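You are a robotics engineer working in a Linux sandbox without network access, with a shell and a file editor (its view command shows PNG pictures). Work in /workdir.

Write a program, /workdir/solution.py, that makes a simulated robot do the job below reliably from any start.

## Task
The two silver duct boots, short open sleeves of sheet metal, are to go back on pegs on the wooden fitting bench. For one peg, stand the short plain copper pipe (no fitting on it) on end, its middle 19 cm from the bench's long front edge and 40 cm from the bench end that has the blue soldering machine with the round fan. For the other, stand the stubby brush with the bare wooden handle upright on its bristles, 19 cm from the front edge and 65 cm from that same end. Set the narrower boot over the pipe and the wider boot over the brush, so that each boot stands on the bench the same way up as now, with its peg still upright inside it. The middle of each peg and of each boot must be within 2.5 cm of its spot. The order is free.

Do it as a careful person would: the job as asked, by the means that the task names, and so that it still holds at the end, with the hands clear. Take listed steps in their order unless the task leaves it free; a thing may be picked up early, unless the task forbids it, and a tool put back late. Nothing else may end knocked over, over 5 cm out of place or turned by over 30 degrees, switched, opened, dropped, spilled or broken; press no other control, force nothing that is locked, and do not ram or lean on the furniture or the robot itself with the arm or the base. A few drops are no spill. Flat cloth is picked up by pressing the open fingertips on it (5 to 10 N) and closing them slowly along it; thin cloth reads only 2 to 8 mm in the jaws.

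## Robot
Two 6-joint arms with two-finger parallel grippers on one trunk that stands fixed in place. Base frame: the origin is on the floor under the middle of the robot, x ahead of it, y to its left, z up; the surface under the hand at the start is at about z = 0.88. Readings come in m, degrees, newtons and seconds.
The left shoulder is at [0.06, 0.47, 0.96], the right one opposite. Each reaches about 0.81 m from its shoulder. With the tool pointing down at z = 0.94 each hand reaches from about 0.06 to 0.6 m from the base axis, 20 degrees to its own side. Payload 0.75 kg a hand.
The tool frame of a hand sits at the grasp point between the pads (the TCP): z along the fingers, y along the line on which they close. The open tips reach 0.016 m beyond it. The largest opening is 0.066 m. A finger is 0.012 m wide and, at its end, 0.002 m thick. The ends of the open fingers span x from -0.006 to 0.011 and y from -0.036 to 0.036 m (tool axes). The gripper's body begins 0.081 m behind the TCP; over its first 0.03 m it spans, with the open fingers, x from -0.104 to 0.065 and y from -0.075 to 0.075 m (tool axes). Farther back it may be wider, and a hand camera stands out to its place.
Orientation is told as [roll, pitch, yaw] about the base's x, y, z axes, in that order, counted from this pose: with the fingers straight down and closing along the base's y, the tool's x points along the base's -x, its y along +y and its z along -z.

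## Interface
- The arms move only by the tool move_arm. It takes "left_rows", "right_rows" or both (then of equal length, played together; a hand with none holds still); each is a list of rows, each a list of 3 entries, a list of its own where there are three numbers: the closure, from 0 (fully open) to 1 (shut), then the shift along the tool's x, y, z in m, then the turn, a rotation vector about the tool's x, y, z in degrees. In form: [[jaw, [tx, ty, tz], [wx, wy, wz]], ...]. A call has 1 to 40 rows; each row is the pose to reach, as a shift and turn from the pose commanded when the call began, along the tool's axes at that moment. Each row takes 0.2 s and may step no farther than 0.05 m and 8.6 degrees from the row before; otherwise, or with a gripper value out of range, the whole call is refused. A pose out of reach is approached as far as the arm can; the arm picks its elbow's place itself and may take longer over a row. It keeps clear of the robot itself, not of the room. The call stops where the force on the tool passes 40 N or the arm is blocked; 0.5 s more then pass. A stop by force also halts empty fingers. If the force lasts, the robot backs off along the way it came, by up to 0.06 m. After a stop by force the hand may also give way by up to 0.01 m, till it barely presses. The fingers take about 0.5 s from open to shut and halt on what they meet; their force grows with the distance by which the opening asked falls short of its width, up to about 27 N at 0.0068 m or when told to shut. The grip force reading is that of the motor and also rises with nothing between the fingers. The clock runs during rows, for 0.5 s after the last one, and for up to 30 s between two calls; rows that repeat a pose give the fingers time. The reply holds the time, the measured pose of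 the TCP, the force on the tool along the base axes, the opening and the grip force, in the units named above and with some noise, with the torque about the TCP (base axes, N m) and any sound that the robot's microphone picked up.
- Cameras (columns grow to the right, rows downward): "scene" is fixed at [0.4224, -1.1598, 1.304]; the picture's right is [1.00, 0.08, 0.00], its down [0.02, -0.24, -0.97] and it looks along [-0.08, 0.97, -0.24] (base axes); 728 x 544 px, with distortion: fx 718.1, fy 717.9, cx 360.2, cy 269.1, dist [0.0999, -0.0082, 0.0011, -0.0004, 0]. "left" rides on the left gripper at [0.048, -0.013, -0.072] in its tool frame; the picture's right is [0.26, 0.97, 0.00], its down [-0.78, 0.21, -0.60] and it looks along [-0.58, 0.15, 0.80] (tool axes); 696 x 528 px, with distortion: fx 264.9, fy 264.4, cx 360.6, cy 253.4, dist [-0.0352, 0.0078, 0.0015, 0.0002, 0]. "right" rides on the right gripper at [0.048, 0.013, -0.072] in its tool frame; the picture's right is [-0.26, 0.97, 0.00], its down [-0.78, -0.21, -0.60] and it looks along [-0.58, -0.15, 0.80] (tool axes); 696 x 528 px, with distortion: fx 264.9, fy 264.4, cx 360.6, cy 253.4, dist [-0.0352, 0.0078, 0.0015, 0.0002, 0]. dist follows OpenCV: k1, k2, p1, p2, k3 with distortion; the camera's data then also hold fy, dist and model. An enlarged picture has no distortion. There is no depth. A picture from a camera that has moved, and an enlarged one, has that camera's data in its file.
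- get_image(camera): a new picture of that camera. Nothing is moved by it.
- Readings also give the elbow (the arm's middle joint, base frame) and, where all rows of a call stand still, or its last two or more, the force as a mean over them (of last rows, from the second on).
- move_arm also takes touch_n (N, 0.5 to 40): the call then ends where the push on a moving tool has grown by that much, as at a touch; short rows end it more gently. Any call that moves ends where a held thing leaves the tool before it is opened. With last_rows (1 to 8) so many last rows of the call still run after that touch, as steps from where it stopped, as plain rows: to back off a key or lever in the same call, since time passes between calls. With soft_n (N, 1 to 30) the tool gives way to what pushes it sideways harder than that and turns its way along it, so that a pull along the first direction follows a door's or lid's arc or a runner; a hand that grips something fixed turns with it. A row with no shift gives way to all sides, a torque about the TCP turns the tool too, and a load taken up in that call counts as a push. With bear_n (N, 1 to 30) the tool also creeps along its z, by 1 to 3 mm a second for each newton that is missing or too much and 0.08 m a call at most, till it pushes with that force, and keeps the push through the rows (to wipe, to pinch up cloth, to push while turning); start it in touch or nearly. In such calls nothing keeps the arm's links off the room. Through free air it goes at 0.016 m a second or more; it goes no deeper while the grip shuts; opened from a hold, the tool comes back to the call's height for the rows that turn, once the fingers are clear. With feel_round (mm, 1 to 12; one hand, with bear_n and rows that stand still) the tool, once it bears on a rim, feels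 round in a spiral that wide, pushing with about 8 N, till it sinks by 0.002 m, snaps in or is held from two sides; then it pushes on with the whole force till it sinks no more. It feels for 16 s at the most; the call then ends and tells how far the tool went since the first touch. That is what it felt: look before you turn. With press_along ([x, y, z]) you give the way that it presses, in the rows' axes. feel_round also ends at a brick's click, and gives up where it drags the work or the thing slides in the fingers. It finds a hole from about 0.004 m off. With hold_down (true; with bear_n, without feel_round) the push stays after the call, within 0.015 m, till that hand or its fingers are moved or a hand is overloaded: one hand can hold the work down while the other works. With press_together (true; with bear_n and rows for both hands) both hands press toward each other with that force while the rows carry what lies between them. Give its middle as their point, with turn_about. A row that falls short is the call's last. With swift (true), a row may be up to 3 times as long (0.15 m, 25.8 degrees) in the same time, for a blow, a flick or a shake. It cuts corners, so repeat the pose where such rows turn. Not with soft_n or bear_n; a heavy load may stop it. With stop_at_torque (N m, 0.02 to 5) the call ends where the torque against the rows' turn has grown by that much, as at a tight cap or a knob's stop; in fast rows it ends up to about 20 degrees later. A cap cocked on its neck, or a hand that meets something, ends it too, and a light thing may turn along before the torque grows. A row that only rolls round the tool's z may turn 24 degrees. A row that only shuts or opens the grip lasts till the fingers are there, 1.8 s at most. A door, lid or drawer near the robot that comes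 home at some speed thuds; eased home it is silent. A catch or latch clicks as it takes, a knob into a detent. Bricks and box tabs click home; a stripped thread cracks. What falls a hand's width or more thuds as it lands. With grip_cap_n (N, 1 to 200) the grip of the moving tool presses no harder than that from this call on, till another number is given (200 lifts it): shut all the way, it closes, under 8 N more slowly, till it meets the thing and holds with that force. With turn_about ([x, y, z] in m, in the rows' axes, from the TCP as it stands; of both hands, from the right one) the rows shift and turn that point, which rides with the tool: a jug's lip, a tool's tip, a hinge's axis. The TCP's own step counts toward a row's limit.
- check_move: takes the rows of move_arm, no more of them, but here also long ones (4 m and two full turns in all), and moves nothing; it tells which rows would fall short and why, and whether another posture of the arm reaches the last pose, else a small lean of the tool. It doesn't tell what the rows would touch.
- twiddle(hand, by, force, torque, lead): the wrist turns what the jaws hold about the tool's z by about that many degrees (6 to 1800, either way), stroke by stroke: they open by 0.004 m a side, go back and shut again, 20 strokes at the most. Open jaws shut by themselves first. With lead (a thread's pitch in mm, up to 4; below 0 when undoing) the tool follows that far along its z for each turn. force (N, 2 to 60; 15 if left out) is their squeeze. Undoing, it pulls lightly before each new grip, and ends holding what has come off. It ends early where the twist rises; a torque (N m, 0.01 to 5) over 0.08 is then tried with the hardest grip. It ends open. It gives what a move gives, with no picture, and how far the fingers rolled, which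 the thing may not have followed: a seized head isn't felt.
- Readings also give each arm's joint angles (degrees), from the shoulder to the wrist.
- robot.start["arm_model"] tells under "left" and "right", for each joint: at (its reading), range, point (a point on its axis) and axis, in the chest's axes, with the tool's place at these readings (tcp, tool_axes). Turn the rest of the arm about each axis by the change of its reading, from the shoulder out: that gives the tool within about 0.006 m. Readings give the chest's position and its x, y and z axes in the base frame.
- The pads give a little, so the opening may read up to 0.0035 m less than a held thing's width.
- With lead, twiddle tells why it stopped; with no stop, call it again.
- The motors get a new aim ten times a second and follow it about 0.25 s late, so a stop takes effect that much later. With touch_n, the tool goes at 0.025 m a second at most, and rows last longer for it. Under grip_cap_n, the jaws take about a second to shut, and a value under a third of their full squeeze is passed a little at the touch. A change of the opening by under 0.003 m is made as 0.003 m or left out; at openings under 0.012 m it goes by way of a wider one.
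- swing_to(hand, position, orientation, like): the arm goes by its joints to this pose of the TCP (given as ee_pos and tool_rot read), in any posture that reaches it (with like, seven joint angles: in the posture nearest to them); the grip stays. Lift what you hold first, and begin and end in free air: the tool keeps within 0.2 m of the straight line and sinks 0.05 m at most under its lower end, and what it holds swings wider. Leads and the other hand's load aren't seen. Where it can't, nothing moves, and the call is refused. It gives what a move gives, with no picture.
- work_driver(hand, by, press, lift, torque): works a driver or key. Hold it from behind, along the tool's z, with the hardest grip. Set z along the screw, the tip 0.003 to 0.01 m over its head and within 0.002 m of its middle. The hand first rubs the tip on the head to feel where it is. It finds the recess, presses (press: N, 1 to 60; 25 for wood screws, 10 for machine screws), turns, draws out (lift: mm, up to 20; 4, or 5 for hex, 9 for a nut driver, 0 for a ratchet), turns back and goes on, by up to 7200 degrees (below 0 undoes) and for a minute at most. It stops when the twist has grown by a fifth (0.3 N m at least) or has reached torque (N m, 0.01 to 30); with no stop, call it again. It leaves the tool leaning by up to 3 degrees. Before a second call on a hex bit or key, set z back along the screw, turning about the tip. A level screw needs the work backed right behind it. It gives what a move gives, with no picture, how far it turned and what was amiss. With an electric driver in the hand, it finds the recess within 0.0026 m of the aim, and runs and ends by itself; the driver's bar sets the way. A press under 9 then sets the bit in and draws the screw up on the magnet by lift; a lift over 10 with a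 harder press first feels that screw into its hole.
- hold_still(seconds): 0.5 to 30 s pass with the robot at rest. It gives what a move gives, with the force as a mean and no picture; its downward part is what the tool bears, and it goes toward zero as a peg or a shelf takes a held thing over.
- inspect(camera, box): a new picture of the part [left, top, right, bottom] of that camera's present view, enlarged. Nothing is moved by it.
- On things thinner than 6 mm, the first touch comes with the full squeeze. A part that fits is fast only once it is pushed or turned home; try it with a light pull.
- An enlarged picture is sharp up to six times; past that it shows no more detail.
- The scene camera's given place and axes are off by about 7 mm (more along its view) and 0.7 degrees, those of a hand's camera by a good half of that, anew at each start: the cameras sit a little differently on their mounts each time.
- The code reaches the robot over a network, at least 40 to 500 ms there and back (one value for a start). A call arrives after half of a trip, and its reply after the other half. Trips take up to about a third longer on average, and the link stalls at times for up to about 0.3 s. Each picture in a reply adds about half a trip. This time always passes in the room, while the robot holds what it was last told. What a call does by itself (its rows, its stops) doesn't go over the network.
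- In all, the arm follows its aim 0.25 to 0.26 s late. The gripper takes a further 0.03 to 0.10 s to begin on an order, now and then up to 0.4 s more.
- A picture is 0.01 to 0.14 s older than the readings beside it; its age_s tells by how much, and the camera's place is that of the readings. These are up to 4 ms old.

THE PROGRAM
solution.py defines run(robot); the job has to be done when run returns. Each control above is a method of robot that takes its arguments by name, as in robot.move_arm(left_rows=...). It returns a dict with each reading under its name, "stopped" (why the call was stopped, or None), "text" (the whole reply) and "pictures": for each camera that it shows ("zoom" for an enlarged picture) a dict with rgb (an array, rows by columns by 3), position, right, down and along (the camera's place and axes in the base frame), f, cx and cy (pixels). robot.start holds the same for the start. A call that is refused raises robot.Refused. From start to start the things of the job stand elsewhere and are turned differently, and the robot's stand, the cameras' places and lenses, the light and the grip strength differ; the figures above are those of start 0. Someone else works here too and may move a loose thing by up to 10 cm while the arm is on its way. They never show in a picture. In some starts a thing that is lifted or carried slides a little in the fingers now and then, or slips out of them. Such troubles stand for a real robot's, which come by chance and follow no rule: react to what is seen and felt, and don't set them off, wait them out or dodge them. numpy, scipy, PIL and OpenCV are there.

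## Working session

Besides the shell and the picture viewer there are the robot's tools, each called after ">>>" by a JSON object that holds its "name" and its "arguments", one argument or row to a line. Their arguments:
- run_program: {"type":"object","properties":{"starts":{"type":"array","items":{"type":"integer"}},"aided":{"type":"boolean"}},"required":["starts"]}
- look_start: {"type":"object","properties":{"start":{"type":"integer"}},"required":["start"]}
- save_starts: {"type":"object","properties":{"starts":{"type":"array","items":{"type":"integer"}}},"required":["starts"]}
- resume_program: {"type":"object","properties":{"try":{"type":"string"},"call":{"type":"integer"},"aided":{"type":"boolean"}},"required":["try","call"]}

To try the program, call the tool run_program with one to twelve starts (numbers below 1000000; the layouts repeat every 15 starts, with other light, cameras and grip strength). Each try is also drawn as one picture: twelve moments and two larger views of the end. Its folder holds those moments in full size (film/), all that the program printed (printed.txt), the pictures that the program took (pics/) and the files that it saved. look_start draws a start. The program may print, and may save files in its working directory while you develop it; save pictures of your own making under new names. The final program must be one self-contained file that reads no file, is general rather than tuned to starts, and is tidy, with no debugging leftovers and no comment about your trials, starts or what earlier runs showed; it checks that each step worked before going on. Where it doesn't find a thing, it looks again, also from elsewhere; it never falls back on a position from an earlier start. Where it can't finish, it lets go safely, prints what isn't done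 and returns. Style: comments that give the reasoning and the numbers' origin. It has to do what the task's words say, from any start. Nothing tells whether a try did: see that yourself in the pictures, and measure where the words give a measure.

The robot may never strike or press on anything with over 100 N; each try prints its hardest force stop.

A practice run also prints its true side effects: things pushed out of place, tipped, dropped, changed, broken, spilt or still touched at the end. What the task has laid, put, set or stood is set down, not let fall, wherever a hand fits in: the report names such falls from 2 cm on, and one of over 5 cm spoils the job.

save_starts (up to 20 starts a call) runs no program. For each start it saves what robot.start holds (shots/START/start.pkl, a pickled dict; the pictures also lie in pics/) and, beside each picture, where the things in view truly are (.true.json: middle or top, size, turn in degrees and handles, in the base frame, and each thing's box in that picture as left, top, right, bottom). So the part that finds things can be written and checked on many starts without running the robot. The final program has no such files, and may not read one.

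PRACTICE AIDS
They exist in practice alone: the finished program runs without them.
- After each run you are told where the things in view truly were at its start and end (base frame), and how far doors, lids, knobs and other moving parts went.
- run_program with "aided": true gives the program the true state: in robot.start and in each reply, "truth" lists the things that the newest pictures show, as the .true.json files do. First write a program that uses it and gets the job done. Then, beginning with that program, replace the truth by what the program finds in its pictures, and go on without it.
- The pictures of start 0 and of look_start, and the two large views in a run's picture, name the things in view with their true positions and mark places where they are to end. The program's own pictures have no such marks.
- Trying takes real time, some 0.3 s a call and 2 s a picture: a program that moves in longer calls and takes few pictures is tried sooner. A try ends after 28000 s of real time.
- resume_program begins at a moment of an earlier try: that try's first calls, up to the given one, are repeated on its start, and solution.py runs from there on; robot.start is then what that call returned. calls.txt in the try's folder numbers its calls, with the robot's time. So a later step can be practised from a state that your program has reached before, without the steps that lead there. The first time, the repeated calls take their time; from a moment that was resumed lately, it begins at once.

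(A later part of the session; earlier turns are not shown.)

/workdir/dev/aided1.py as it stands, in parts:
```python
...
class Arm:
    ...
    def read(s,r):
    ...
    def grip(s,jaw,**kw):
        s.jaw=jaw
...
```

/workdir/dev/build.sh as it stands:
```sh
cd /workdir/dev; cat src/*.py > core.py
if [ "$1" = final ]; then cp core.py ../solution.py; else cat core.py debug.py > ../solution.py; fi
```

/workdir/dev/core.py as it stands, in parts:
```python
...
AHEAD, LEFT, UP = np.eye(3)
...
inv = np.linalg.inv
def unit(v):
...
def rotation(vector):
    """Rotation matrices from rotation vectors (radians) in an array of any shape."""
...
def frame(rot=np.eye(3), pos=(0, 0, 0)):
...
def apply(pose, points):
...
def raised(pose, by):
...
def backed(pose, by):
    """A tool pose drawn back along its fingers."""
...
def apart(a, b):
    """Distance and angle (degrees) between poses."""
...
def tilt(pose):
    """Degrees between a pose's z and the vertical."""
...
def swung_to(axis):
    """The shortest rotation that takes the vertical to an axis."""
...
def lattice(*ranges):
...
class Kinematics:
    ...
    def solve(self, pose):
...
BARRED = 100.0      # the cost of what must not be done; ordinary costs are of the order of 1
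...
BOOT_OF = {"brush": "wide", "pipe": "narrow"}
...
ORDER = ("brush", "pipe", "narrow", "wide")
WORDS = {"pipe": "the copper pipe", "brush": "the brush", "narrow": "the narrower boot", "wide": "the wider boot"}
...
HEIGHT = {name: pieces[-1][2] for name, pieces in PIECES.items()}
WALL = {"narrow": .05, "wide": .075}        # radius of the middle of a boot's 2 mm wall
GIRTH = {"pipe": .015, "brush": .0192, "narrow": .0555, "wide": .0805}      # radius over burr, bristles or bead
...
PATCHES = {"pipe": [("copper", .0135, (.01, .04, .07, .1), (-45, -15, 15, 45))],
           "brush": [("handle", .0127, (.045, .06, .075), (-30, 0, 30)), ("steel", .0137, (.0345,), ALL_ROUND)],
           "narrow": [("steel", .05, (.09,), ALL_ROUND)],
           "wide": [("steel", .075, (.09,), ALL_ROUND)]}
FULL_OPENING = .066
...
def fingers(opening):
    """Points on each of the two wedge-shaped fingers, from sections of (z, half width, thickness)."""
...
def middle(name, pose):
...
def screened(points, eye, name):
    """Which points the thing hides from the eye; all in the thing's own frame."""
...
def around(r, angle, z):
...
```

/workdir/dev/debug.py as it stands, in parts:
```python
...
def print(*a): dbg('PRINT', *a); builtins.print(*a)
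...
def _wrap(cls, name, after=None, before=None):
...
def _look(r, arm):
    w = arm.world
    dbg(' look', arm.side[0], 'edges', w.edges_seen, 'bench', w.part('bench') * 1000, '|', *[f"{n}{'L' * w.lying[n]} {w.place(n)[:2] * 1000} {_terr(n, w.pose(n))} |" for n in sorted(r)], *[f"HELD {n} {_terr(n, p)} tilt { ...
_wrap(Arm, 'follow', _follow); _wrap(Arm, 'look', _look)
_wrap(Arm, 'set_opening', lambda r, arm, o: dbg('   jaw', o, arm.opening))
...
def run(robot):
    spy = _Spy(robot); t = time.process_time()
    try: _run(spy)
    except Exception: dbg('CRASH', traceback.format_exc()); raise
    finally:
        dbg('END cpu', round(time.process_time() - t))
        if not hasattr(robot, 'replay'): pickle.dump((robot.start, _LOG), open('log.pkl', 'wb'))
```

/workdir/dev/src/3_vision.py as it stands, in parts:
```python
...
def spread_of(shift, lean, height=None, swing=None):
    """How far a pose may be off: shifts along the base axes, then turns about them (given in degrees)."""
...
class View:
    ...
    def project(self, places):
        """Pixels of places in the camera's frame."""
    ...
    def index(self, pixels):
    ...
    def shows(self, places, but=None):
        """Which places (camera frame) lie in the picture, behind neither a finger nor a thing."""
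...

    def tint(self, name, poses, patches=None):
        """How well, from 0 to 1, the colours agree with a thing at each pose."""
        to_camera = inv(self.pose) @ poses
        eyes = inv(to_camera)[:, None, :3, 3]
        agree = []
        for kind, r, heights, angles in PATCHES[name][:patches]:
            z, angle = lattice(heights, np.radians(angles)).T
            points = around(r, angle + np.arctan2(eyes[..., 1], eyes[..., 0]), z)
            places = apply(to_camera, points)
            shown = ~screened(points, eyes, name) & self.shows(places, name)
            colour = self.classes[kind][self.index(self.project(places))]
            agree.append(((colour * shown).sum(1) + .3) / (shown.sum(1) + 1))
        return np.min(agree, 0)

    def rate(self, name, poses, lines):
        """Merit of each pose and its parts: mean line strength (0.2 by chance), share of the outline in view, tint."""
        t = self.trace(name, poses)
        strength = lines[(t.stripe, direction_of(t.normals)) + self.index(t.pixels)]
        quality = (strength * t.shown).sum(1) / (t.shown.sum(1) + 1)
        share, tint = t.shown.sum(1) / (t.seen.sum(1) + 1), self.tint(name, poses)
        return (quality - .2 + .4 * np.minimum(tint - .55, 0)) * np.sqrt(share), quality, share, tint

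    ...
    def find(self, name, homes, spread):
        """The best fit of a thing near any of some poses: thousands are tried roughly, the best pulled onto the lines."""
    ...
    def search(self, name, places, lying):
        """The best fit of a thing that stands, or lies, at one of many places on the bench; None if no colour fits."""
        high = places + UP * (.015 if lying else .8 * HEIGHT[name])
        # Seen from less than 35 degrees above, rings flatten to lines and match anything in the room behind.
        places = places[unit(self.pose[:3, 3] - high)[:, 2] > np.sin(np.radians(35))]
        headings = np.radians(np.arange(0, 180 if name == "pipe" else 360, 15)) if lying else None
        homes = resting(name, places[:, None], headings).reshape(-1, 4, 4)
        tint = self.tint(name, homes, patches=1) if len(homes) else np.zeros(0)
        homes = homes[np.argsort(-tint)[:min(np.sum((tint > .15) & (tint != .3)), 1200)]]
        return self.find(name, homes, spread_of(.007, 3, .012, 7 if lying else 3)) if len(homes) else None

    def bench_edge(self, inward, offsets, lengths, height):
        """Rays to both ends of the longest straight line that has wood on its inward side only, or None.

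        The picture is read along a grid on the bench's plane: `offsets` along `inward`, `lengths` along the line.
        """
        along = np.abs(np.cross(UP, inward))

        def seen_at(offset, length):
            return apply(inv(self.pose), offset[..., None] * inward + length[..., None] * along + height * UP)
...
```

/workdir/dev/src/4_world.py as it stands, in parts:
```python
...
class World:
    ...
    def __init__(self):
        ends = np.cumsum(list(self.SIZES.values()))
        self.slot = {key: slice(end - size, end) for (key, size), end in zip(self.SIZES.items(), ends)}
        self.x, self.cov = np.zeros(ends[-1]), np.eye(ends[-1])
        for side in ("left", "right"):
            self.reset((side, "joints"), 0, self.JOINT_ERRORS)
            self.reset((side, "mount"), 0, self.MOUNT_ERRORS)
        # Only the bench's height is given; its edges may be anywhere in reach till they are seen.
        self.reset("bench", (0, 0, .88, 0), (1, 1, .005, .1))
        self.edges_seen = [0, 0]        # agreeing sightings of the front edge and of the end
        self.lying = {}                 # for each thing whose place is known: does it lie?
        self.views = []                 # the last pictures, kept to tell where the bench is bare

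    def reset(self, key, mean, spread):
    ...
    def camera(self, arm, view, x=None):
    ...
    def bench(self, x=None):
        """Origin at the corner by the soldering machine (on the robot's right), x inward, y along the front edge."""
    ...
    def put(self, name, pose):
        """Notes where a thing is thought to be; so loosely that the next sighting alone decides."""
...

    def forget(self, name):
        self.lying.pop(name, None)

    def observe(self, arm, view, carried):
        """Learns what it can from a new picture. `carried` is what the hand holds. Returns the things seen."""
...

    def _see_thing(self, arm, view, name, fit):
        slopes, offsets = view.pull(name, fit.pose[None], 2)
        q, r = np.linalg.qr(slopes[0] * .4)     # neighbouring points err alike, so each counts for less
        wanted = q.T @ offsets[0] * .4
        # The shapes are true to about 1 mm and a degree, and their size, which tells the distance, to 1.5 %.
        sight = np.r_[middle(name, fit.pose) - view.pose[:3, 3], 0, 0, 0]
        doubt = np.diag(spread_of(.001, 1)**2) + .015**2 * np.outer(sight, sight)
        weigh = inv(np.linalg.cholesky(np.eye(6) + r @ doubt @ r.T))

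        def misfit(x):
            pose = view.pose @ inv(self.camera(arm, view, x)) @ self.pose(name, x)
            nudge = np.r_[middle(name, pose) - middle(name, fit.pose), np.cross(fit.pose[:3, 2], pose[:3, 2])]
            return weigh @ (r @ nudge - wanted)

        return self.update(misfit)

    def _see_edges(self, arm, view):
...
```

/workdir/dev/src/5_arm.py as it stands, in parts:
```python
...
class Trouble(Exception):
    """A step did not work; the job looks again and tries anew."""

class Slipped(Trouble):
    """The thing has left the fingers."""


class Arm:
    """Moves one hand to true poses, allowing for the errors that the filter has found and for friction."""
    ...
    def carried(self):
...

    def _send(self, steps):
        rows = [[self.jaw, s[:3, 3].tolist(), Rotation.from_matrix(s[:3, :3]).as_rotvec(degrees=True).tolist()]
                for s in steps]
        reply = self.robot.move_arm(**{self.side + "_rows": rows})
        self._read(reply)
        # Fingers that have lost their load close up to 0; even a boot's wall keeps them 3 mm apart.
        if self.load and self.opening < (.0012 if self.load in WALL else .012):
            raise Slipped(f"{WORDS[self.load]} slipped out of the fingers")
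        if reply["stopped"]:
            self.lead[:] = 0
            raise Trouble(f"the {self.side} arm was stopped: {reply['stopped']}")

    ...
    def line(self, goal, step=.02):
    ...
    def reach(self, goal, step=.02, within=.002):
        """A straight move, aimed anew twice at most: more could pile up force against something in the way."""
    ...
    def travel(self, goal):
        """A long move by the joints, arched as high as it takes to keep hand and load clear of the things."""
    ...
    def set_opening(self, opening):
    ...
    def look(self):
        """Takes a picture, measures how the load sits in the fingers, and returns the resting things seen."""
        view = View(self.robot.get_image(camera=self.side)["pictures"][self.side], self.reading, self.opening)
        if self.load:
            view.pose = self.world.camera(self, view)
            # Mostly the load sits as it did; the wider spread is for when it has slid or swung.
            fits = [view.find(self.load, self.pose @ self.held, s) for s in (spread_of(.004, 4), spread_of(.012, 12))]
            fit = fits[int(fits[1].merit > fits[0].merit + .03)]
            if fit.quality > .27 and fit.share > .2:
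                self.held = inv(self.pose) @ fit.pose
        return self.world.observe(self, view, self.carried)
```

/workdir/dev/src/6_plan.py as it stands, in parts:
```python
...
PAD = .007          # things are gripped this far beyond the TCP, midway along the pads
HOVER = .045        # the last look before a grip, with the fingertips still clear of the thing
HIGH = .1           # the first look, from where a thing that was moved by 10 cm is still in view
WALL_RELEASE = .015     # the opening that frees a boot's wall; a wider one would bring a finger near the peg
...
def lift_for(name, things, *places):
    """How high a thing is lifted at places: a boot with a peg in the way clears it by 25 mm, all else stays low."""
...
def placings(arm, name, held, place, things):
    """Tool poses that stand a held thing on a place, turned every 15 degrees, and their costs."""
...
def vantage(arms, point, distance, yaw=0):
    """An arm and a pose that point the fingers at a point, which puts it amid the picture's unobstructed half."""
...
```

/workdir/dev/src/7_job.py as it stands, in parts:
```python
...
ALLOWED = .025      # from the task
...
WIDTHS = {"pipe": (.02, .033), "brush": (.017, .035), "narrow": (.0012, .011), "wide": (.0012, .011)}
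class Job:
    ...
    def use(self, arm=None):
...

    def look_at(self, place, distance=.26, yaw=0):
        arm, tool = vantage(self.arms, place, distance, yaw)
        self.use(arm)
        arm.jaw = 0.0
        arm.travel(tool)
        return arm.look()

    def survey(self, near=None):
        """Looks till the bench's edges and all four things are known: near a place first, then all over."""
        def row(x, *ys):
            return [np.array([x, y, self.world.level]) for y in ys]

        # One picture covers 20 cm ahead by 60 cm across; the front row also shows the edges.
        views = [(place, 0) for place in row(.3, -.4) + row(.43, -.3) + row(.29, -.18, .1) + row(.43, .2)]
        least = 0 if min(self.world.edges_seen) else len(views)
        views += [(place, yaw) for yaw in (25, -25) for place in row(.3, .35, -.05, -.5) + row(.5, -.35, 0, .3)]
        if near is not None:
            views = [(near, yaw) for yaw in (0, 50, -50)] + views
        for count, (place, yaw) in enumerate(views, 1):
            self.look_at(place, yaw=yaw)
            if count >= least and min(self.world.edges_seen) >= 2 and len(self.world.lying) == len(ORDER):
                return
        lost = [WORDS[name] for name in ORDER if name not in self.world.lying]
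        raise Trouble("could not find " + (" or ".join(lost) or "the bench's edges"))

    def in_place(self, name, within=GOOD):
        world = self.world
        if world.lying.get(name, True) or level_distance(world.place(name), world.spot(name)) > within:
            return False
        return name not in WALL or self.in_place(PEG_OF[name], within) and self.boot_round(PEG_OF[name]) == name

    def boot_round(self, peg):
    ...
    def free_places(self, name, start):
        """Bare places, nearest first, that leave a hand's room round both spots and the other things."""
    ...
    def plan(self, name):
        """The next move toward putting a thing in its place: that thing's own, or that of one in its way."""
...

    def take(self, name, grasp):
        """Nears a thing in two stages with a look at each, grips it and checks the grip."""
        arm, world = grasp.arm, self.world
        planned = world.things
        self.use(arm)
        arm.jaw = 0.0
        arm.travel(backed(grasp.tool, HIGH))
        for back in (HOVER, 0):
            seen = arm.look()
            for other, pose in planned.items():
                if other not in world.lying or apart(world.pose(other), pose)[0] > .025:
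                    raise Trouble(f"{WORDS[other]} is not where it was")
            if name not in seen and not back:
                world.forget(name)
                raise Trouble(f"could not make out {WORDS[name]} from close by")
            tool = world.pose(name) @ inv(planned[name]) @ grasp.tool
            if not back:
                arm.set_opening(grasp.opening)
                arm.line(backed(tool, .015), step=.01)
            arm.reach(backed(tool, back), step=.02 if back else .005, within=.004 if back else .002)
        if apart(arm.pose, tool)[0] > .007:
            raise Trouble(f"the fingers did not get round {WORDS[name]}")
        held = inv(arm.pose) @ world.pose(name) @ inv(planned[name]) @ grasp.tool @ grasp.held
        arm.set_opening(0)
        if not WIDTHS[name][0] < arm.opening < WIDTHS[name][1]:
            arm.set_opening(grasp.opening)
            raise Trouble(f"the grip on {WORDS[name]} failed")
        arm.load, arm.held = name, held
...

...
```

```bash
cd /workdir; cat > dev/f.sh <<'E'
# usage: f.sh RUN FROM TO [grep -v pattern]
awk -v a=${2:-0} -v b=${3:-9999} '{n=substr($2,2)+0} n>=a&&n<=b' /workdir/runs/$1/out.txt | grep -Ev "${4:-XXXX}" | sed -e 's/edges \[[^]]*\] bench \[[^]]*\] |//' -e 's/  */ /g' -e 's/\[ /[/g' -e 's/\. / /g' | cut -c1-200
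E
sh dev/f.sh 006_start1 168 260 ' mv | fit ' | cut -c1-150 | tail -32
```

```text
 366.0 #207 STEP let_go
 368.2 #208 jaw 0.015 0.0151
 376.1 #212 look l brush [392.9 64.6] e[1.9 -0.4 -2.6] t0/0 | wide [315.4 311.4] e[-0.6 2.4 -3.1] t0/0 |
 376.1 #212 PLAN wide -> wide [392 65 877.] cost 0.3 left open 0.03 q [17 -10 121 0 69 2.] lean 0
 382.6 #214 look l wide [315.6 309.5] e[-0.4 0.5 -3.2] t0/0 |
 385.0 #216 look l 
 385.0 #216 PRINT could not make out the wider boot from close by
 390.6 #220 look l wide [315.8 309.1] e[-0.2 0.1 -3.2] t0/0 |
 390.6 #220 PLAN wide -> wide [392 65 877.] cost 0.3 left open 0.03 q [18 -9 121 0 69 3.] lean 0
 393.3 #222 look l wide [316 308.9] e[0 -0.1 -3.2] t0/0 |
 395.7 #224 look l wide [316.1 308.8] e[0.1 -0.2 -3.2] t0/0 |
 397.9 #225 jaw 0.03 0.0298
 402.6 #228 jaw 0 0.0033
 402.6 #228 STEP set_down
 405.5 #230 look l HELD wide e[2.6 0.5 -1.9] t3/2 tilt 3.2
 413.5 #235 look l brush [392.1 64.4] e[1.1 -0.6 -2.6] t0/0 | HELD wide e[-0 -2.1 -2.9] t2/1 tilt 2.0
 420.0 #240 look l HELD wide e[-0.9 -1.2 -2.6] t0/1 tilt 0.2
 420.0 #240 PRINT the brush is not where it was
 420.0 #240 STEP set_down
 423.4 #242 look l HELD wide e[-1.2 -2.1 -2.8] t0/1 tilt 0.1
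 430.8 #246 look l HELD wide e[-0.6 -0.5 -1.6] t0/1 tilt 0.4
 434.2 #248 look l HELD wide e[-1 -0.4 -1.4] t0/1 tilt 0.1
 434.2 #248 STEP touch_down
 439.6 #251 STEP let_go
 441.6 #252 jaw 0.015 0.0151
 449.3 #256 look l brushL [393.8 122.3] e[1.8 0.3 -3 ] t94/94 | narrow [385.4 -183.6] e[0.4 -2.6 -3.1] t0/0 | wide [317.2 310.1] e[0.2 2.1 -3.1] t0/0 
 449.3 #256 PLAN brush -> wide [314 307 877.] cost 0.0 left open 0.03 q [46 -8 119 0 69 1.] lean 0
 455.3 #258 look l brushL [561.4 197.7] e[169.4 75.7 -3.1] t94/94 | wide [319.1 308.5] e[2.1 0.5 -3.2] t0/0 |
 455.3 #258 PRINT the brush is not where it was
 460.5 #260 look l wide [319.3 308.3] e[2.3 0.3 -3.3] t0/0 |
 460.5 #260 CRASH Traceback (most recent call last):
 460.5 #260 END cpu 72
```

```bash
cd /workdir/dev; python - <<'E'
s=open('src/3_vision.py').read()
a=s.index('    def tint'); b=s.index('    def rate')
s=s[:a]+'''    def patches(self, name, poses):
        """For each of a thing's coloured patches at each pose: how many points have the colour, and how many show."""
        to_camera = inv(self.pose) @ poses
        eyes = inv(to_camera)[:, None, :3, 3]
        for kind, r, heights, angles in PATCHES[name]:
            z, angle = lattice(heights, np.radians(angles)).T
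            angle = angle + np.arctan2(eyes[..., 1], eyes[..., 0])
            points = around(r, angle, z)
            places = apply(to_camera, points)
            shown = ~screened(points, eyes, name) & self.shows(places, name)
            if kind != "steel":     # steel is looked for on ledges, the rest on flanks, which a grazing look misses
                shown &= np.sum(unit(eyes - points) * around(1, angle, 0), -1) > .12
            yield (self.classes[kind][self.index(self.project(places))] * shown).sum(1), shown.sum(1)

    def tint(self, name, poses):
        """How well, from 0 to 1, the colours agree with a thing at each pose; 0.55 where they cannot tell."""
        return np.min([(right + 3 * .55) / (shown + 3) for right, shown in self.patches(name, poses)], 0)

'''+s[b:]
a=s.index('        tint = self.tint(name, homes, patches=1)'); b=s.index('    def bench_edge')
s=s[:a]+'''        if not len(homes):
            return None
        right = next(self.patches(name, homes))[0]
        homes = homes[np.argsort(-right)[:min(np.sum(right > .5), 1200)]]
        return self.find(name, homes, spread_of(.007, 3, .012, 7 if lying else 3)) if len(homes) else None

    def on_wood(self, name, pose):
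        """Whether bare wood shows all round a lying peg, which tells it from the cables in their tray."""
        along = lattice([-1, 1], np.linspace(-.015, HEIGHT[name] + .015, 10))
        side = unit(np.cross(UP, pose[:3, 2])) * (GIRTH[name] + .012)
        places = apply(inv(self.pose), pose[:3, 3] + along @ np.array([side, pose[:3, 2]]))
        shown = self.shows(places, name)
        return np.sum(shown & self.wooden[self.index(self.project(places))]) > .75 * shown.sum()

'''+s[b:]
open('src/3_vision.py','w').write(s)

s=open('src/4_world.py').read()
s=s.replace('''        self.lying = {}                 # for each thing whose place is known: does it lie?
''','''        self.lying = {}                 # for each thing that has a place on the bench: does it lie?
        self.missing = set(ORDER)       # things to look for; their last place still counts as taken
''')
a=s.index('    def forget'); b=s.index('    def _see_thing')
s=s[:a]+'''    def observe(self, arm, view):
        """Learns what it can from a hand's new picture, and returns the names of the resting things seen."""
        self.reset((arm.side, "play"), 0, self.PLAY)
        self.views = self.views[-11:] + [view]

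        def refresh():
            view.pose = self.camera(arm, view)
            view.things = {**{n: self.pose(n) for n in self.lying if n not in self.missing}, **arm.carried}

        refresh()
        self._see_edges(arm, view)
        seen = set()
        for name in sorted(self.lying, key=lambda n: np.linalg.norm(self.place(n) - view.pose[:3, 3])):
            refresh()
            if self._see_again(arm, view, name):
                seen.add(name)
                self.missing.discard(name)
        for name in ("wide", "narrow", "pipe", "brush"):        # the plainest first, to explain their lines away
            refresh()
            if name in self.missing and self._search(arm, view, name):
                seen.add(name)
                self.missing.discard(name)
        refresh()
        return seen

    @staticmethod
    def _surplus(name, fit):
        """By how much a fit's lines beat those of chance matches. The brush is wood on wood, so its are faint."""
        return fit.quality - (.3 if name == "brush" else .38) + min(fit.tint - .45, 0)

    def _see_again(self, arm, view, name):
        """Looks for a thing where it was. It is missing only if it should be in plain view and nothing like it is."""
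        pose = self.pose(name)
        far = np.linalg.norm(middle(name, pose) - view.pose[:3, 3])
        share = view.rate(name, pose[None], view.lines)[2][0]
        enough = .25 if name in WALL else .45       # a near boot fills more than the picture
        if share < enough or far > .55:
            return False
        fit = view.find(name, pose, spread_of(.005 + .02 * far, 3))
        surplus = self._surplus(name, fit)
        if surplus > 0 and fit.share > .8 * enough:
            if self._see_thing(arm, view, name, fit) or surplus > .05 and self._adopt(arm, view, name, fit):
                return True
        if share > enough + .25 and far < .45:
            self.missing.add(name)
        return False

    def _search(self, arm, view, name):
        # The strip of the bench in the arms' reach, in steps that the fit's spread bridges.
        places = lattice(np.arange(.15, .66, .008), np.arange(-.7, .6, .008), self.level)
        if min(self.edges_seen):
            places = places[(apply(inv(self.bench()), places)[:, :2] > 0).all(1)]
        fits = [view.search(name, places, lying) for lying in ([False] if name in WALL else [False, True])]
        fits = [fit for fit in fits if fit and self._surplus(name, fit) > .03 and fit.share > .55 and fit.tint > .56
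                and (tilt(fit.pose) < 45 or view.on_wood(name, fit.pose))]
        return bool(fits) and self._adopt(arm, view, name, max(fits, key=lambda fit: fit.merit))

    def _adopt(self, arm, view, name, fit):
        """Takes a fit for the thing's new place, if it rests on the bench there."""
        before = self.x.copy(), self.cov.copy(), dict(self.lying)
        self.put(name, fit.pose)
        if self._see_thing(arm, view, name, fit):
            return True
        self.x, self.cov, self.lying = before
        return False

'''+s[b:]
open('src/4_world.py','w').write(s)

s=open('src/5_arm.py').read()
s=s.replace('''class Slipped(Trouble):
    """The thing has left the fingers."""


''','')
s=s.replace('''            raise Slipped(f"{WORDS[self.load]} slipped out of the fingers")
''','''            raise Trouble(f"{WORDS[self.unload()]} slipped out of the fingers")
''')
s=s.replace('''    def _send(self''','''    def unload(self):
        """Notes that the load is now somewhere under the hand, and has to be looked for."""
        name, self.load = self.load, None
        self.world.put(name, self.pose @ self.held)
        self.world.missing.add(name)
        return name

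    def _send(self''')
a=s.index("            # Mostly the load sits")
s=s[:a]+'''            view.things = self.world.things
            # A load mostly swings about the pads, a boot by 10 degrees as they flatten on its wall; it may slide too.
            pads = backed(self.pose, -PAD)
            swings = frame(rotation(np.random.default_rng(0).normal(size=(400, 3)) * np.radians(7)))
            homes = pads @ swings @ inv(pads) @ self.pose @ self.held
            fits = [view.find(self.load, self.pose @ self.held, spread_of(.003, 3)),
                    view.find(self.load, homes, spread_of(.007, 4))]
            fit = fits[int(fits[1].merit > fits[0].merit + .015)]
            if fit.quality > .3 and fit.share > .2:
                self.held = inv(self.pose) @ fit.pose
        return self.world.observe(self, view)

'''
open('src/5_arm.py','w').write(s)

s=open('src/7_job.py').read()
s=s.replace('''            if count >= least and min(self.world.edges_seen) >= 2 and len(self.world.lying) == len(ORDER):
                return
        lost = [WORDS[name] for name in ORDER if name not in self.world.lying]
''','''            if count >= least and min(self.world.edges_seen) >= 2 and not self.world.missing:
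                return
        lost = [WORDS[name] for name in ORDER if name in self.world.missing]
''')
s=s.replace('''        if world.lying.get(name, True) or level''','''        if name in world.missing or world.lying.get(name, True) or level''')
a=s.index("    def take("); 
s=s[:a]+'''    def look_out(self, arm, planned):
        """Looks, and breaks off if a thing is no longer where the move was planned for. Returns the things seen."""
        seen = arm.look()
        for name in seen:
            if name in planned and apart(self.world.pose(name), planned[name])[0] > .015:
                raise Trouble(f"{WORDS[name]} has been moved")
        return seen

    def take(self, name, grasp):
        """Nears a thing in two stages with a look at each, grips it and checks the grip."""
        arm, world = grasp.arm, self.world
        planned = world.things

        def tool():
            return world.pose(name) @ inv(planned[name]) @ grasp.tool

        self.use(arm)
        arm.jaw = 0.0
        arm.travel(backed(tool(), HIGH))
        self.look_out(arm, planned)
        if name not in world.missing:
            arm.reach(backed(tool(), HOVER), within=.004)
        if name in world.missing or name not in self.look_out(arm, planned):
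            world.missing.add(name)
            raise Trouble(f"{WORDS[name]} is not where it was")
        arm.set_opening(grasp.opening)
        arm.line(backed(tool(), .015), step=.01)
        arm.reach(tool(), step=.005, within=.003)
        if apart(arm.pose, tool())[0] > .007:
            raise Trouble(f"the fingers did not get round {WORDS[name]}")
        held = inv(arm.pose) @ tool() @ grasp.held
        arm.set_opening(0)
        if not WIDTHS[name][0] < arm.opening < WIDTHS[name][1]:
            arm.set_opening(grasp.opening)
            raise Trouble(f"the grip on {WORDS[name]} failed")
        arm.load, arm.held = name, held
        del world.lying[name]

    def set_down(self, arm, place):
        """Carries the load over a place and stands it there, minding how it sits in the fingers on the way down."""
        name, world = arm.load, self.world
        foot = arm.carried[name][:3, 3]
        lift = lift_for(name, world.things, foot, place)
        arm.line(raised(arm.pose, max(world.level + lift - foot[2], 0)), step=.012)
        planned = world.things
        self.look_out(arm, planned)
        tools, cost = placings(arm, name, arm.held, place, planned)
        cost += np.abs(arm.kinematics.solve(tools) - arm.q).max(-1) / 150
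        if cost.min() >= BARRED:
            raise Trouble(f"there is no room to set {WORDS[name]} down")
        tool = tools[np.argmin(cost)]
        if name == "narrow":        # the peg is left 5 mm off the middle, away from the finger inside
            place = place + .005 * unit((tool[:3, 3] - place) * [1, 1, 0])

        def upright(height):
            """The hand's pose, nearest to the planned one, that has the load upright at a height over the place."""
            rot = swung_to((tool @ arm.held)[:3, 2]).T @ tool[:3, :3]
            return frame(rot, place + height * UP - rot @ arm.held[:3, 3])

        arm.travel(upright(lift))
        for height in (lift, .07, .015) if lift > .07 else (lift, .015):
            arm.reach(upright(height), step=.012, within=.004)
            self.look_out(arm, planned)
            far, angle = apart(arm.pose, upright(height))
            if far > .004 or angle > 2:
                arm.reach(upright(height), within=.004)
        self.touch_down(arm, upright(0))
        self.let_go(arm)

    @staticmethod
    def touch_down(arm, goal):
        """Lowers the hand in steps till the bench holds it up. Friction masks the force, but the lag tells."""
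        arm.line(raised(goal, .005), step=.004)
        lag = 0
        for _ in range(8):
            before = arm.pose[2, 3]
            arm.line(raised(goal, before - .003 - goal[2, 3]))
            lag = max(0, lag + .002 - (before - arm.pose[2, 3]))
            if arm.pose[2, 3] < goal[2, 3] - .005 or lag > .0025 and arm.pose[2, 3] < goal[2, 3] + .004:
                return
        raise Trouble(f"{WORDS[arm.load]} does not come down on the bench")

    def let_go(self, arm):
        arm.set_opening(WALL_RELEASE if arm.unload() in WALL else FULL_OPENING)
        self.withdraw(arm)

    def withdraw(self, arm):
        """Draws an empty hand out along its fingers, then up till it is over the tallest thing."""
        if arm.pose[2, 3] < self.world.level + .15:
            arm.line(backed(raised(arm.pose, .005), HOVER), step=.008)
            arm.line(raised(arm.pose, max(self.world.level + .15 - arm.pose[2, 3], .01)))

    def recover(self, arm, start):
        """After trouble: sets down what the hand still holds on a free place, and brings the hand clear."""
        for attempt in range(3):
            try:
                if not arm.load:
                    return self.withdraw(arm)
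                self.set_down(arm, self.free_places(arm.load, start)[4 * attempt])
            except Trouble as trouble:
                print(trouble)

    def confirm(self, name):
        """Looks at a thing, and at the peg in it, from above; searches if any thing is then unaccounted for."""
        world = self.world
        world.missing |= {name} | {peg for peg in BOOT_OF if self.boot_round(peg) == name}
        self.survey(world.place(name))

    def move(self, name, place, grasp):
        start = self.world.place(name)
        try:
            self.take(name, grasp)
            self.set_down(grasp.arm, place)
        except Trouble as trouble:
            print(trouble)
            self.recover(grasp.arm, start)
        self.confirm(name)

    def work(self):
        self.survey()
        for _ in range(16):
            todo = [name for name in ORDER if not self.in_place(name)]
            if not todo:
                break
            self.move(*self.plan(todo[0]))
        self.use(None)


def run(robot):
    job = Job(robot)
    job.work()
    for name in ORDER:
        if not job.in_place(name, ALLOWED):
            print("Not done:", WORDS[name])
'''
s=s.replace("def look_at(self, place, distance=.26, yaw=0):\n        arm, tool = vantage(self.arms, place, distance, yaw)","def look_at(self, place, yaw=0):\n        arm, tool = vantage(self.arms, place, .26, yaw)")
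open('src/7_job.py','w').write(s)

s=open('debug.py').read()
s=s.replace("_wrap(Arm, 'look', _look)","""_SNAP = {}
def _snap(arm):
    w = arm.world
    _SNAP[len(_LOG)] = dict(x=w.x.copy(), cov=w.cov.copy(), lying=dict(w.lying), missing=set(w.missing), edges=list(w.edges_seen), side=arm.side, load=arm.load, held=arm.held, q=arm.q, reading=arm.reading, opening=arm.opening)
_wrap(Arm, 'look', _look, _snap)""").replace("(robot.start, _LOG)","(robot.start, _LOG, _SNAP)").replace("for n, p in arm.carried.items()])","for n, p in arm.carried.items()], *(['MISSING', *w.missing] if w.missing else []))")
open('debug.py','w').write(s)
E
sh build.sh; python -c "import core"
```

```text
(no output)
```

>>> {"name": "run_program", "arguments": {
  "starts": [0,1,2,9,11,13],
  "aided": true
}}

```text
start 0: the program did not end by itself; ended at 135 s after 50 calls; force stops 0; side effects: rough pipe is still touched; picture: runs/007_start0/film.png
truly, at the start (base frame, m): rough pipe end middle [0.405, -0.18, 0.893], turned 90.0 degrees; fitting bench top [0.38, 0.7, 0.88], turned 90.0 degrees; paste brush middle [0.338, -0.098, 0.922], turned 1.0 degrees; hundred millimetre duct collar middle [0.489, -0.27, 0.925], turned 87.0 degrees; hundred and fifty millimetre duct collar middle [0.417, 0.247, 0.925], turned 121.0 degrees; lugged cable middle [0.605, 0.138, 0.891], turned -90.0 degrees; sleeved cable middle [0.605, 0.282, 0.891], turned -90.0 degrees; lugged cable middle [0.65, 0.138, 0.891], turned -90.0 degrees; cable tray middle [0.65, 0.21, 0.89], turned -90.0 degrees; forty millimetre plastic elbow middle [0.4, 0.48, 0.902], turned 90.0 degrees; sleeved cable middle [0.65, 0.282, 0.891], turned -90.0 degrees; lugged cable middle [0.695, 0.138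, 0.891], turned -90.0 degrees; sleeved cable middle [0.695, 0.282, 0.891], turned -90.0 degrees
truly, at the end (base frame, m): rough pipe end middle [0.438, -0.174, 0.983], turned -146.0 degrees; paste brush middle [0.441, 0.072, 0.922], turned 36.0 degrees; hundred millimetre duct collar middle [0.489, -0.27, 0.925], turned 87.0 degrees; hundred and fifty millimetre duct collar middle [0.417, 0.247, 0.925], turned 121.0 degrees; solder reel middle [0.65, -0.46, 0.9], turned 90.0 degrees; lugged cable middle [0.605, 0.138, 0.891], turned -90.0 degrees; lugged cable middle [0.65, 0.138, 0.891], turned -90.0 degrees; flux brush middle [0.76, -0.39, 0.92], turned 90.0 degrees; lugged cable middle [0.695, 0.138, 0.891], turned -90.0 degrees; sleeved cable middle [0.605, 0.282, 0.891], turned -90.0 degrees; press joint middle [0.581, 0.65, 0.898], turned -89.0 degrees

start 1: the program ran to its end; ended at 374 s after 149 calls; force stops 0; side effects: none; picture: runs/007_start1/film.png
truly, at the start (base frame, m): rough pipe end middle [0.355, -0.18, 0.893], turned 90.0 degrees; fitting bench top [0.33, 0.7, 0.88], turned 90.0 degrees; paste brush middle [0.29, -0.058, 0.922], turned -100.0 degrees; hundred millimetre duct collar middle [0.336, -0.368, 0.925], turned -64.0 degrees; hundred and fifty millimetre duct collar middle [0.309, 0.31, 0.925], turned 174.0 degrees; lugged cable middle [0.555, 0.138, 0.891], turned -90.0 degrees; lugged cable middle [0.6, 0.138, 0.891], turned -90.0 degrees; cable tray middle [0.6, 0.21, 0.89], turned -90.0 degrees; sleeved cable middle [0.555, 0.282, 0.891], turned -90.0 degrees; lugged cable middle [0.645, 0.138, 0.891], turned -90.0 degrees; sleeved cable middle [0.6, 0.282, 0.891], turned -90.0 degrees
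truly, at the end (base frame, m): rough pipe end middle [0.393, -0.183, 0.935], turned 61.0 degrees; fitting bench top [0.33, 0.7, 0.88], turned 90.0 degrees; paste brush middle [0.386, 0.068, 0.922], turned -73.0 degrees; hundred millimetre duct collar middle [0.388, -0.177, 0.925], turned -90.0 degrees; hundred and fifty millimetre duct collar middle [0.387, 0.069, 0.925], turned -167.0 degrees; forty millimetre plastic elbow middle [0.35, 0.48, 0.902], turned 90.0 degrees; sleeved cable middle [0.555, 0.282, 0.891], turned -90.0 degrees; solder reel middle [0.6, -0.46, 0.9], turned 90.0 degrees; press joint middle [0.531, 0.65, 0.898], turned -89.0 degrees; sleeved cable middle [0.6, 0.282, 0.891], turned -90.0 degrees
there is no room to set the narrower boot down

start 2: the program ran to its end; ended at 361 s after 139 calls; force stops 0; side effects: none; picture: runs/007_start2/film.png
truly, at the start (base frame, m): rough pipe end middle [0.355, -0.18, 0.893], turned 90.0 degrees; paste brush middle [0.284, -0.074, 0.922], turned 108.0 degrees; hundred millimetre duct collar middle [0.308, -0.389, 0.925], turned 31.0 degrees; hundred and fifty millimetre duct collar middle [0.307, 0.238, 0.925], turned -99.0 degrees; lugged cable middle [0.555, 0.138, 0.891], turned -90.0 degrees; lugged cable middle [0.6, 0.138, 0.891], turned -90.0 degrees; solder reel middle [0.6, -0.46, 0.9], turned 90.0 degrees; sleeved cable middle [0.555, 0.282, 0.891], turned -90.0 degrees; cable tray middle [0.6, 0.21, 0.89], turned -90.0 degrees; lugged cable middle [0.645, 0.138, 0.891], turned -90.0 degrees; sleeved cable middle [0.6, 0.282, 0.891], turned -90.0 degrees; flux brush middle [0.71, -0.39, 0.92], turned 90.0 degrees; forty millimetre plastic elbow middle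 [0.35, 0.48, 0.902], turned 90.0 degrees
truly, at the end (base frame, m): rough pipe end middle [0.395, -0.189, 0.935], turned 63.0 degrees; paste brush middle [0.391, 0.062, 0.922], turned 175.0 degrees; hundred millimetre duct collar middle [0.388, -0.184, 0.925], turned 47.0 degrees; hundred and fifty millimetre duct collar middle [0.392, 0.065, 0.925], turned -85.0 degrees; sleeved cable middle [0.555, 0.282, 0.891], turned -90.0 degrees; solder reel middle [0.6, -0.46, 0.9], turned 90.0 degrees; press joint middle [0.531, 0.65, 0.898], turned -89.0 degrees; sleeved cable middle [0.6, 0.282, 0.891], turned -90.0 degrees; press joint middle [0.577, 0.65, 0.898], turned -91.0 degrees
the copper pipe slipped out of the fingers

start 9: the program did not end by itself; ended at 72 s after 33 calls; force stops 0; side effects: paste brush is still touched; picture: runs/007_start9/film.png
truly, at the start (base frame, m): rough pipe end middle [0.405, -0.23, 0.893], turned 90.0 degrees; fitting bench top [0.38, 0.65, 0.88], turned 90.0 degrees; paste brush middle [0.357, -0.174, 0.922], turned 55.0 degrees; hundred millimetre duct collar middle [0.42, -0.332, 0.925], turned 126.0 degrees; hundred and fifty millimetre duct collar middle [0.389, 0.219, 0.925], turned -135.0 degrees; solder reel middle [0.65, -0.51, 0.9], turned 90.0 degrees; lugged cable middle [0.605, 0.088, 0.891], turned -90.0 degrees; sleeved cable middle [0.605, 0.232, 0.891], turned -90.0 degrees; forty millimetre plastic elbow middle [0.4, 0.43, 0.902], turned 90.0 degrees; lugged cable middle [0.65, 0.088, 0.891], turned -90.0 degrees; flux brush middle [0.76, -0.44, 0.92], turned 90.0 degrees; cable tray middle [0.65, 0.16, 0.89], turned -90.0 degrees
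truly, at the end (base frame, m): rough pipe end middle [0.405, -0.23, 0.893], turned 90.0 degrees; fitting bench top [0.38, 0.65, 0.88], turned 90.0 degrees; paste brush middle [0.436, 0.017, 0.933], turned 67.0 degrees; hundred millimetre duct collar middle [0.42, -0.332, 0.925], turned 126.0 degrees; hundred and fifty millimetre duct collar middle [0.389, 0.219, 0.925], turned -135.0 degrees; lugged cable middle [0.605, 0.088, 0.891], turned -90.0 degrees; lugged cable middle [0.65, 0.088, 0.891], turned -90.0 degrees; cable tray middle [0.65, 0.16, 0.89], turned -90.0 degrees; forty millimetre plastic elbow middle [0.4, 0.43, 0.902], turned 90.0 degrees; lugged cable middle [0.695, 0.088, 0.891], turned -90.0 degrees; sleeved cable middle [0.605, 0.232, 0.891], turned -90.0 degrees; sleeved cable middle [0.65, 0.232, 0.891], turned -90.0 degrees; sleeved cable middle [0.695, 0.232, 0.891], turned -90.0 degrees

start 11: the program ran to its end; ended at 271 s after 126 calls; force stops 0; side effects: none; picture: runs/007_start11/film.png
truly, at the start (base frame, m): rough pipe end middle [0.405, -0.18, 0.893], turned 90.0 degrees; paste brush middle [0.39, -0.102, 0.922], turned 118.0 degrees; hundred millimetre duct collar middle [0.336, -0.298, 0.925], turned -14.0 degrees; hundred and fifty millimetre duct collar middle [0.443, 0.313, 0.925], turned 143.0 degrees; lugged cable middle [0.605, 0.138, 0.891], turned -90.0 degrees; solder reel middle [0.65, -0.46, 0.9], turned 90.0 degrees; lugged cable middle [0.65, 0.138, 0.891], turned -90.0 degrees; sleeved cable middle [0.605, 0.282, 0.891], turned -90.0 degrees; cable tray middle [0.65, 0.21, 0.89], turned -90.0 degrees; forty millimetre plastic elbow middle [0.4, 0.48, 0.902], turned 90.0 degrees
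truly, at the end (base frame, m): rough pipe end middle [0.434, -0.177, 0.935], turned 39.0 degrees; fitting bench top [0.38, 0.7, 0.88], turned 90.0 degrees; paste brush middle [0.449, 0.065, 0.922], turned 142.0 degrees; hundred millimetre duct collar middle [0.438, -0.184, 0.925], turned -10.0 degrees; hundred and fifty millimetre duct collar middle [0.45, 0.067, 0.925], turned 97.0 degrees; forty millimetre plastic elbow middle [0.4, 0.48, 0.902], turned 90.0 degrees; sleeved cable middle [0.605, 0.282, 0.891], turned -90.0 degrees; solder reel middle [0.65, -0.46, 0.9], turned 90.0 degrees

start 13: the program did not end by itself; ended at 50 s after 23 calls; force stops 0; side effects: paste brush is still touched; picture: runs/007_start13/film.png
truly, at the start (base frame, m): rough pipe end middle [0.405, -0.18, 0.893], turned 90.0 degrees; fitting bench top [0.38, 0.7, 0.88], turned 90.0 degrees; paste brush middle [0.359, -0.063, 0.922], turned 85.0 degrees; hundred millimetre duct collar middle [0.438, -0.375, 0.925], turned -22.0 degrees; hundred and fifty millimetre duct collar middle [0.351, 0.301, 0.925], turned 127.0 degrees; lugged cable middle [0.605, 0.138, 0.891], turned -90.0 degrees; lugged cable middle [0.65, 0.138, 0.891], turned -90.0 degrees; sleeved cable middle [0.605, 0.282, 0.891], turned -90.0 degrees; cable tray middle [0.65, 0.21, 0.89], turned -90.0 degrees; lugged cable middle [0.695, 0.138, 0.891], turned -90.0 degrees
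truly, at the end (base frame, m): rough pipe end middle [0.405, -0.18, 0.893], turned 90.0 degrees; fitting bench top [0.38, 0.7, 0.88], turned 90.0 degrees; paste brush middle [0.44, 0.075, 0.969], turned 95.0 degrees; hundred millimetre duct collar middle [0.438, -0.375, 0.925], turned -22.0 degrees; hundred and fifty millimetre duct collar middle [0.351, 0.301, 0.925], turned 127.0 degrees; lugged cable middle [0.605, 0.138, 0.891], turned -90.0 degrees; lugged cable middle [0.65, 0.138, 0.891], turned -90.0 degrees; cable tray middle [0.65, 0.21, 0.89], turned -90.0 degrees; lugged cable middle [0.695, 0.138, 0.891], turned -90.0 degrees; sleeved cable middle [0.605, 0.282, 0.891], turned -90.0 degrees; sleeved cable middle [0.65, 0.282, 0.891], turned -90.0 degrees; sleeved cable middle [0.695, 0.282, 0.891], turned -90.0 degrees; forty millimetre plastic elbow middle [0.4, 0.48, 0.902], turned 90.0 degrees; solder reel middle [0.65, -0.46, 0.9], turned 90.0 degrees
```

```bash
cd /workdir; ls runs/007_start0 runs/007_start9 runs/007_start13; for s in 0 9 13; do echo == $s; tail -n 8 runs/007_start$s/printed.txt; tail -n 5 runs/007_start$s/calls.txt | cut -c1-250; tail -n 8 runs/007_start$s/out.txt | cut -c1-250; done
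```

```text
runs/007_start0:
calls.txt
film
film.png
out.txt
pics
printed.txt
solution.py

runs/007_start13:
calls.txt
film
film.png
out.txt
pics
printed.txt
solution.py

runs/007_start9:
calls.txt
film
film.png
out.txt
pics
printed.txt
solution.py
== 0
46 108.5 s move_arm
47 110.6 s move_arm
48 111.0 s get_image
49 120.6 s move_arm
50 134.8 s move_arm
 104.9 #44    mv r 4 [ 378. -177.  910.] err [-1.7  0.7 -0.5] 0.6 F [-0.  1.  5.] w 0.066
 106.8 #45    mv r 5 [ 386. -180.  896.] err [-0.7 -2.1 -1.5] 0.8 F [-8. -8.  2.] w 0.066
 108.5 #46    jaw 0 0.0272
 108.5 #46 STEP set_down
 110.6 #47    mv r 4 [ 388. -179.  923.] err [ 0.1  0.1 -3.4] 1.0 F [ 2.  1. -9.] w 0.0272
 110.6 #48       fit pipe n=1 m0.44 q0.78 s0.59 t0.80 tilt90 [ 406. -178.  920.]
 110.6 #48       fit pipe n=400 m0.48 q0.84 s0.56 t0.81 tilt90 [ 406. -178.  920.]
 110.6 #48  look r edges [4, 3] bench [ 250.8 -577.1  877.5    7.2] | HELD pipe e[-0.2  1.9 -1. ] t90/90 tilt 90.1
== 9
29 65.7 s get_image
30 67.6 s move_arm
31 68.6 s move_arm
32 70.6 s move_arm
33 72.0 s move_arm
  65.5 #28    mv r 4 [441.   6. 962.] err [-0.2 -1.2 -1.5] 0.2 F [1. 3. 6.] w 0.0221
  65.5 #29       fit brush n=1 m0.18 q0.42 s0.65 t0.68 tilt1 [446.   9. 936.]
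  65.5 #29       fit brush n=400 m0.21 q0.47 s0.67 t0.69 tilt2 [446.   9. 935.]
  65.5 #29  look r edges [4, 3] bench [ 238.8 -636.1  880.1  -30.1] | HELD brush e[10.3 -9.1  1.1] t2/1 tilt 2.1
  67.6 #30    mv r 2 [439.   4. 950.] err [ -0.5  -1.1 -13.9] 1.6 F [18. 21.  2.] w 0.0221
  68.6 #31    mv r 2 [441.   4. 962.] err [ 0.8 -0.8 -1.7] 0.3 F [15. 15. -2.] w 0.0221
  68.6 #31 STEP touch_down
  70.6 #32    mv r 4 [440.   6. 959.] err [-0.2  0.7  4.5] 0.9 F [1. 2. 2.] w 0.0221
== 13
19 43.4 s move_arm
20 44.9 s move_arm
21 46.6 s move_arm
22 46.8 s get_image
23 50.0 s move_arm
  41.9 #18    mv l 4 [357. -57. 957.] err [-0.2 -1.  -1.5] 0.3 F [-10.  17.  -2.] w 0.066
  43.4 #19    mv l 4 [362. -64. 947.] err [ 0.5 -1.2  1.1] 0.3 F [-10.  18.  -1.] w 0.066
  44.9 #20    jaw 0 0.0218
  44.9 #20 STEP set_down
  46.6 #21    mv l 5 [363. -63. 977.] err [  1.    1.1 -14.6] 1.2 F [ -1.   0. -10.] w 0.0218
  46.6 #22       fit brush n=1 m0.20 q0.44 s0.73 t0.59 tilt3 [364. -64. 954.]
  46.6 #22       fit brush n=400 m0.22 q0.46 s0.74 t0.60 tilt4 [364. -65. 953.]
  46.6 #22  look l edges [4, 3] bench [ 243.4 -578.4  878.8  -17. ] | HELD brush e[ 4.9 -3.1  0. ] t4/2 tilt 3.8
```

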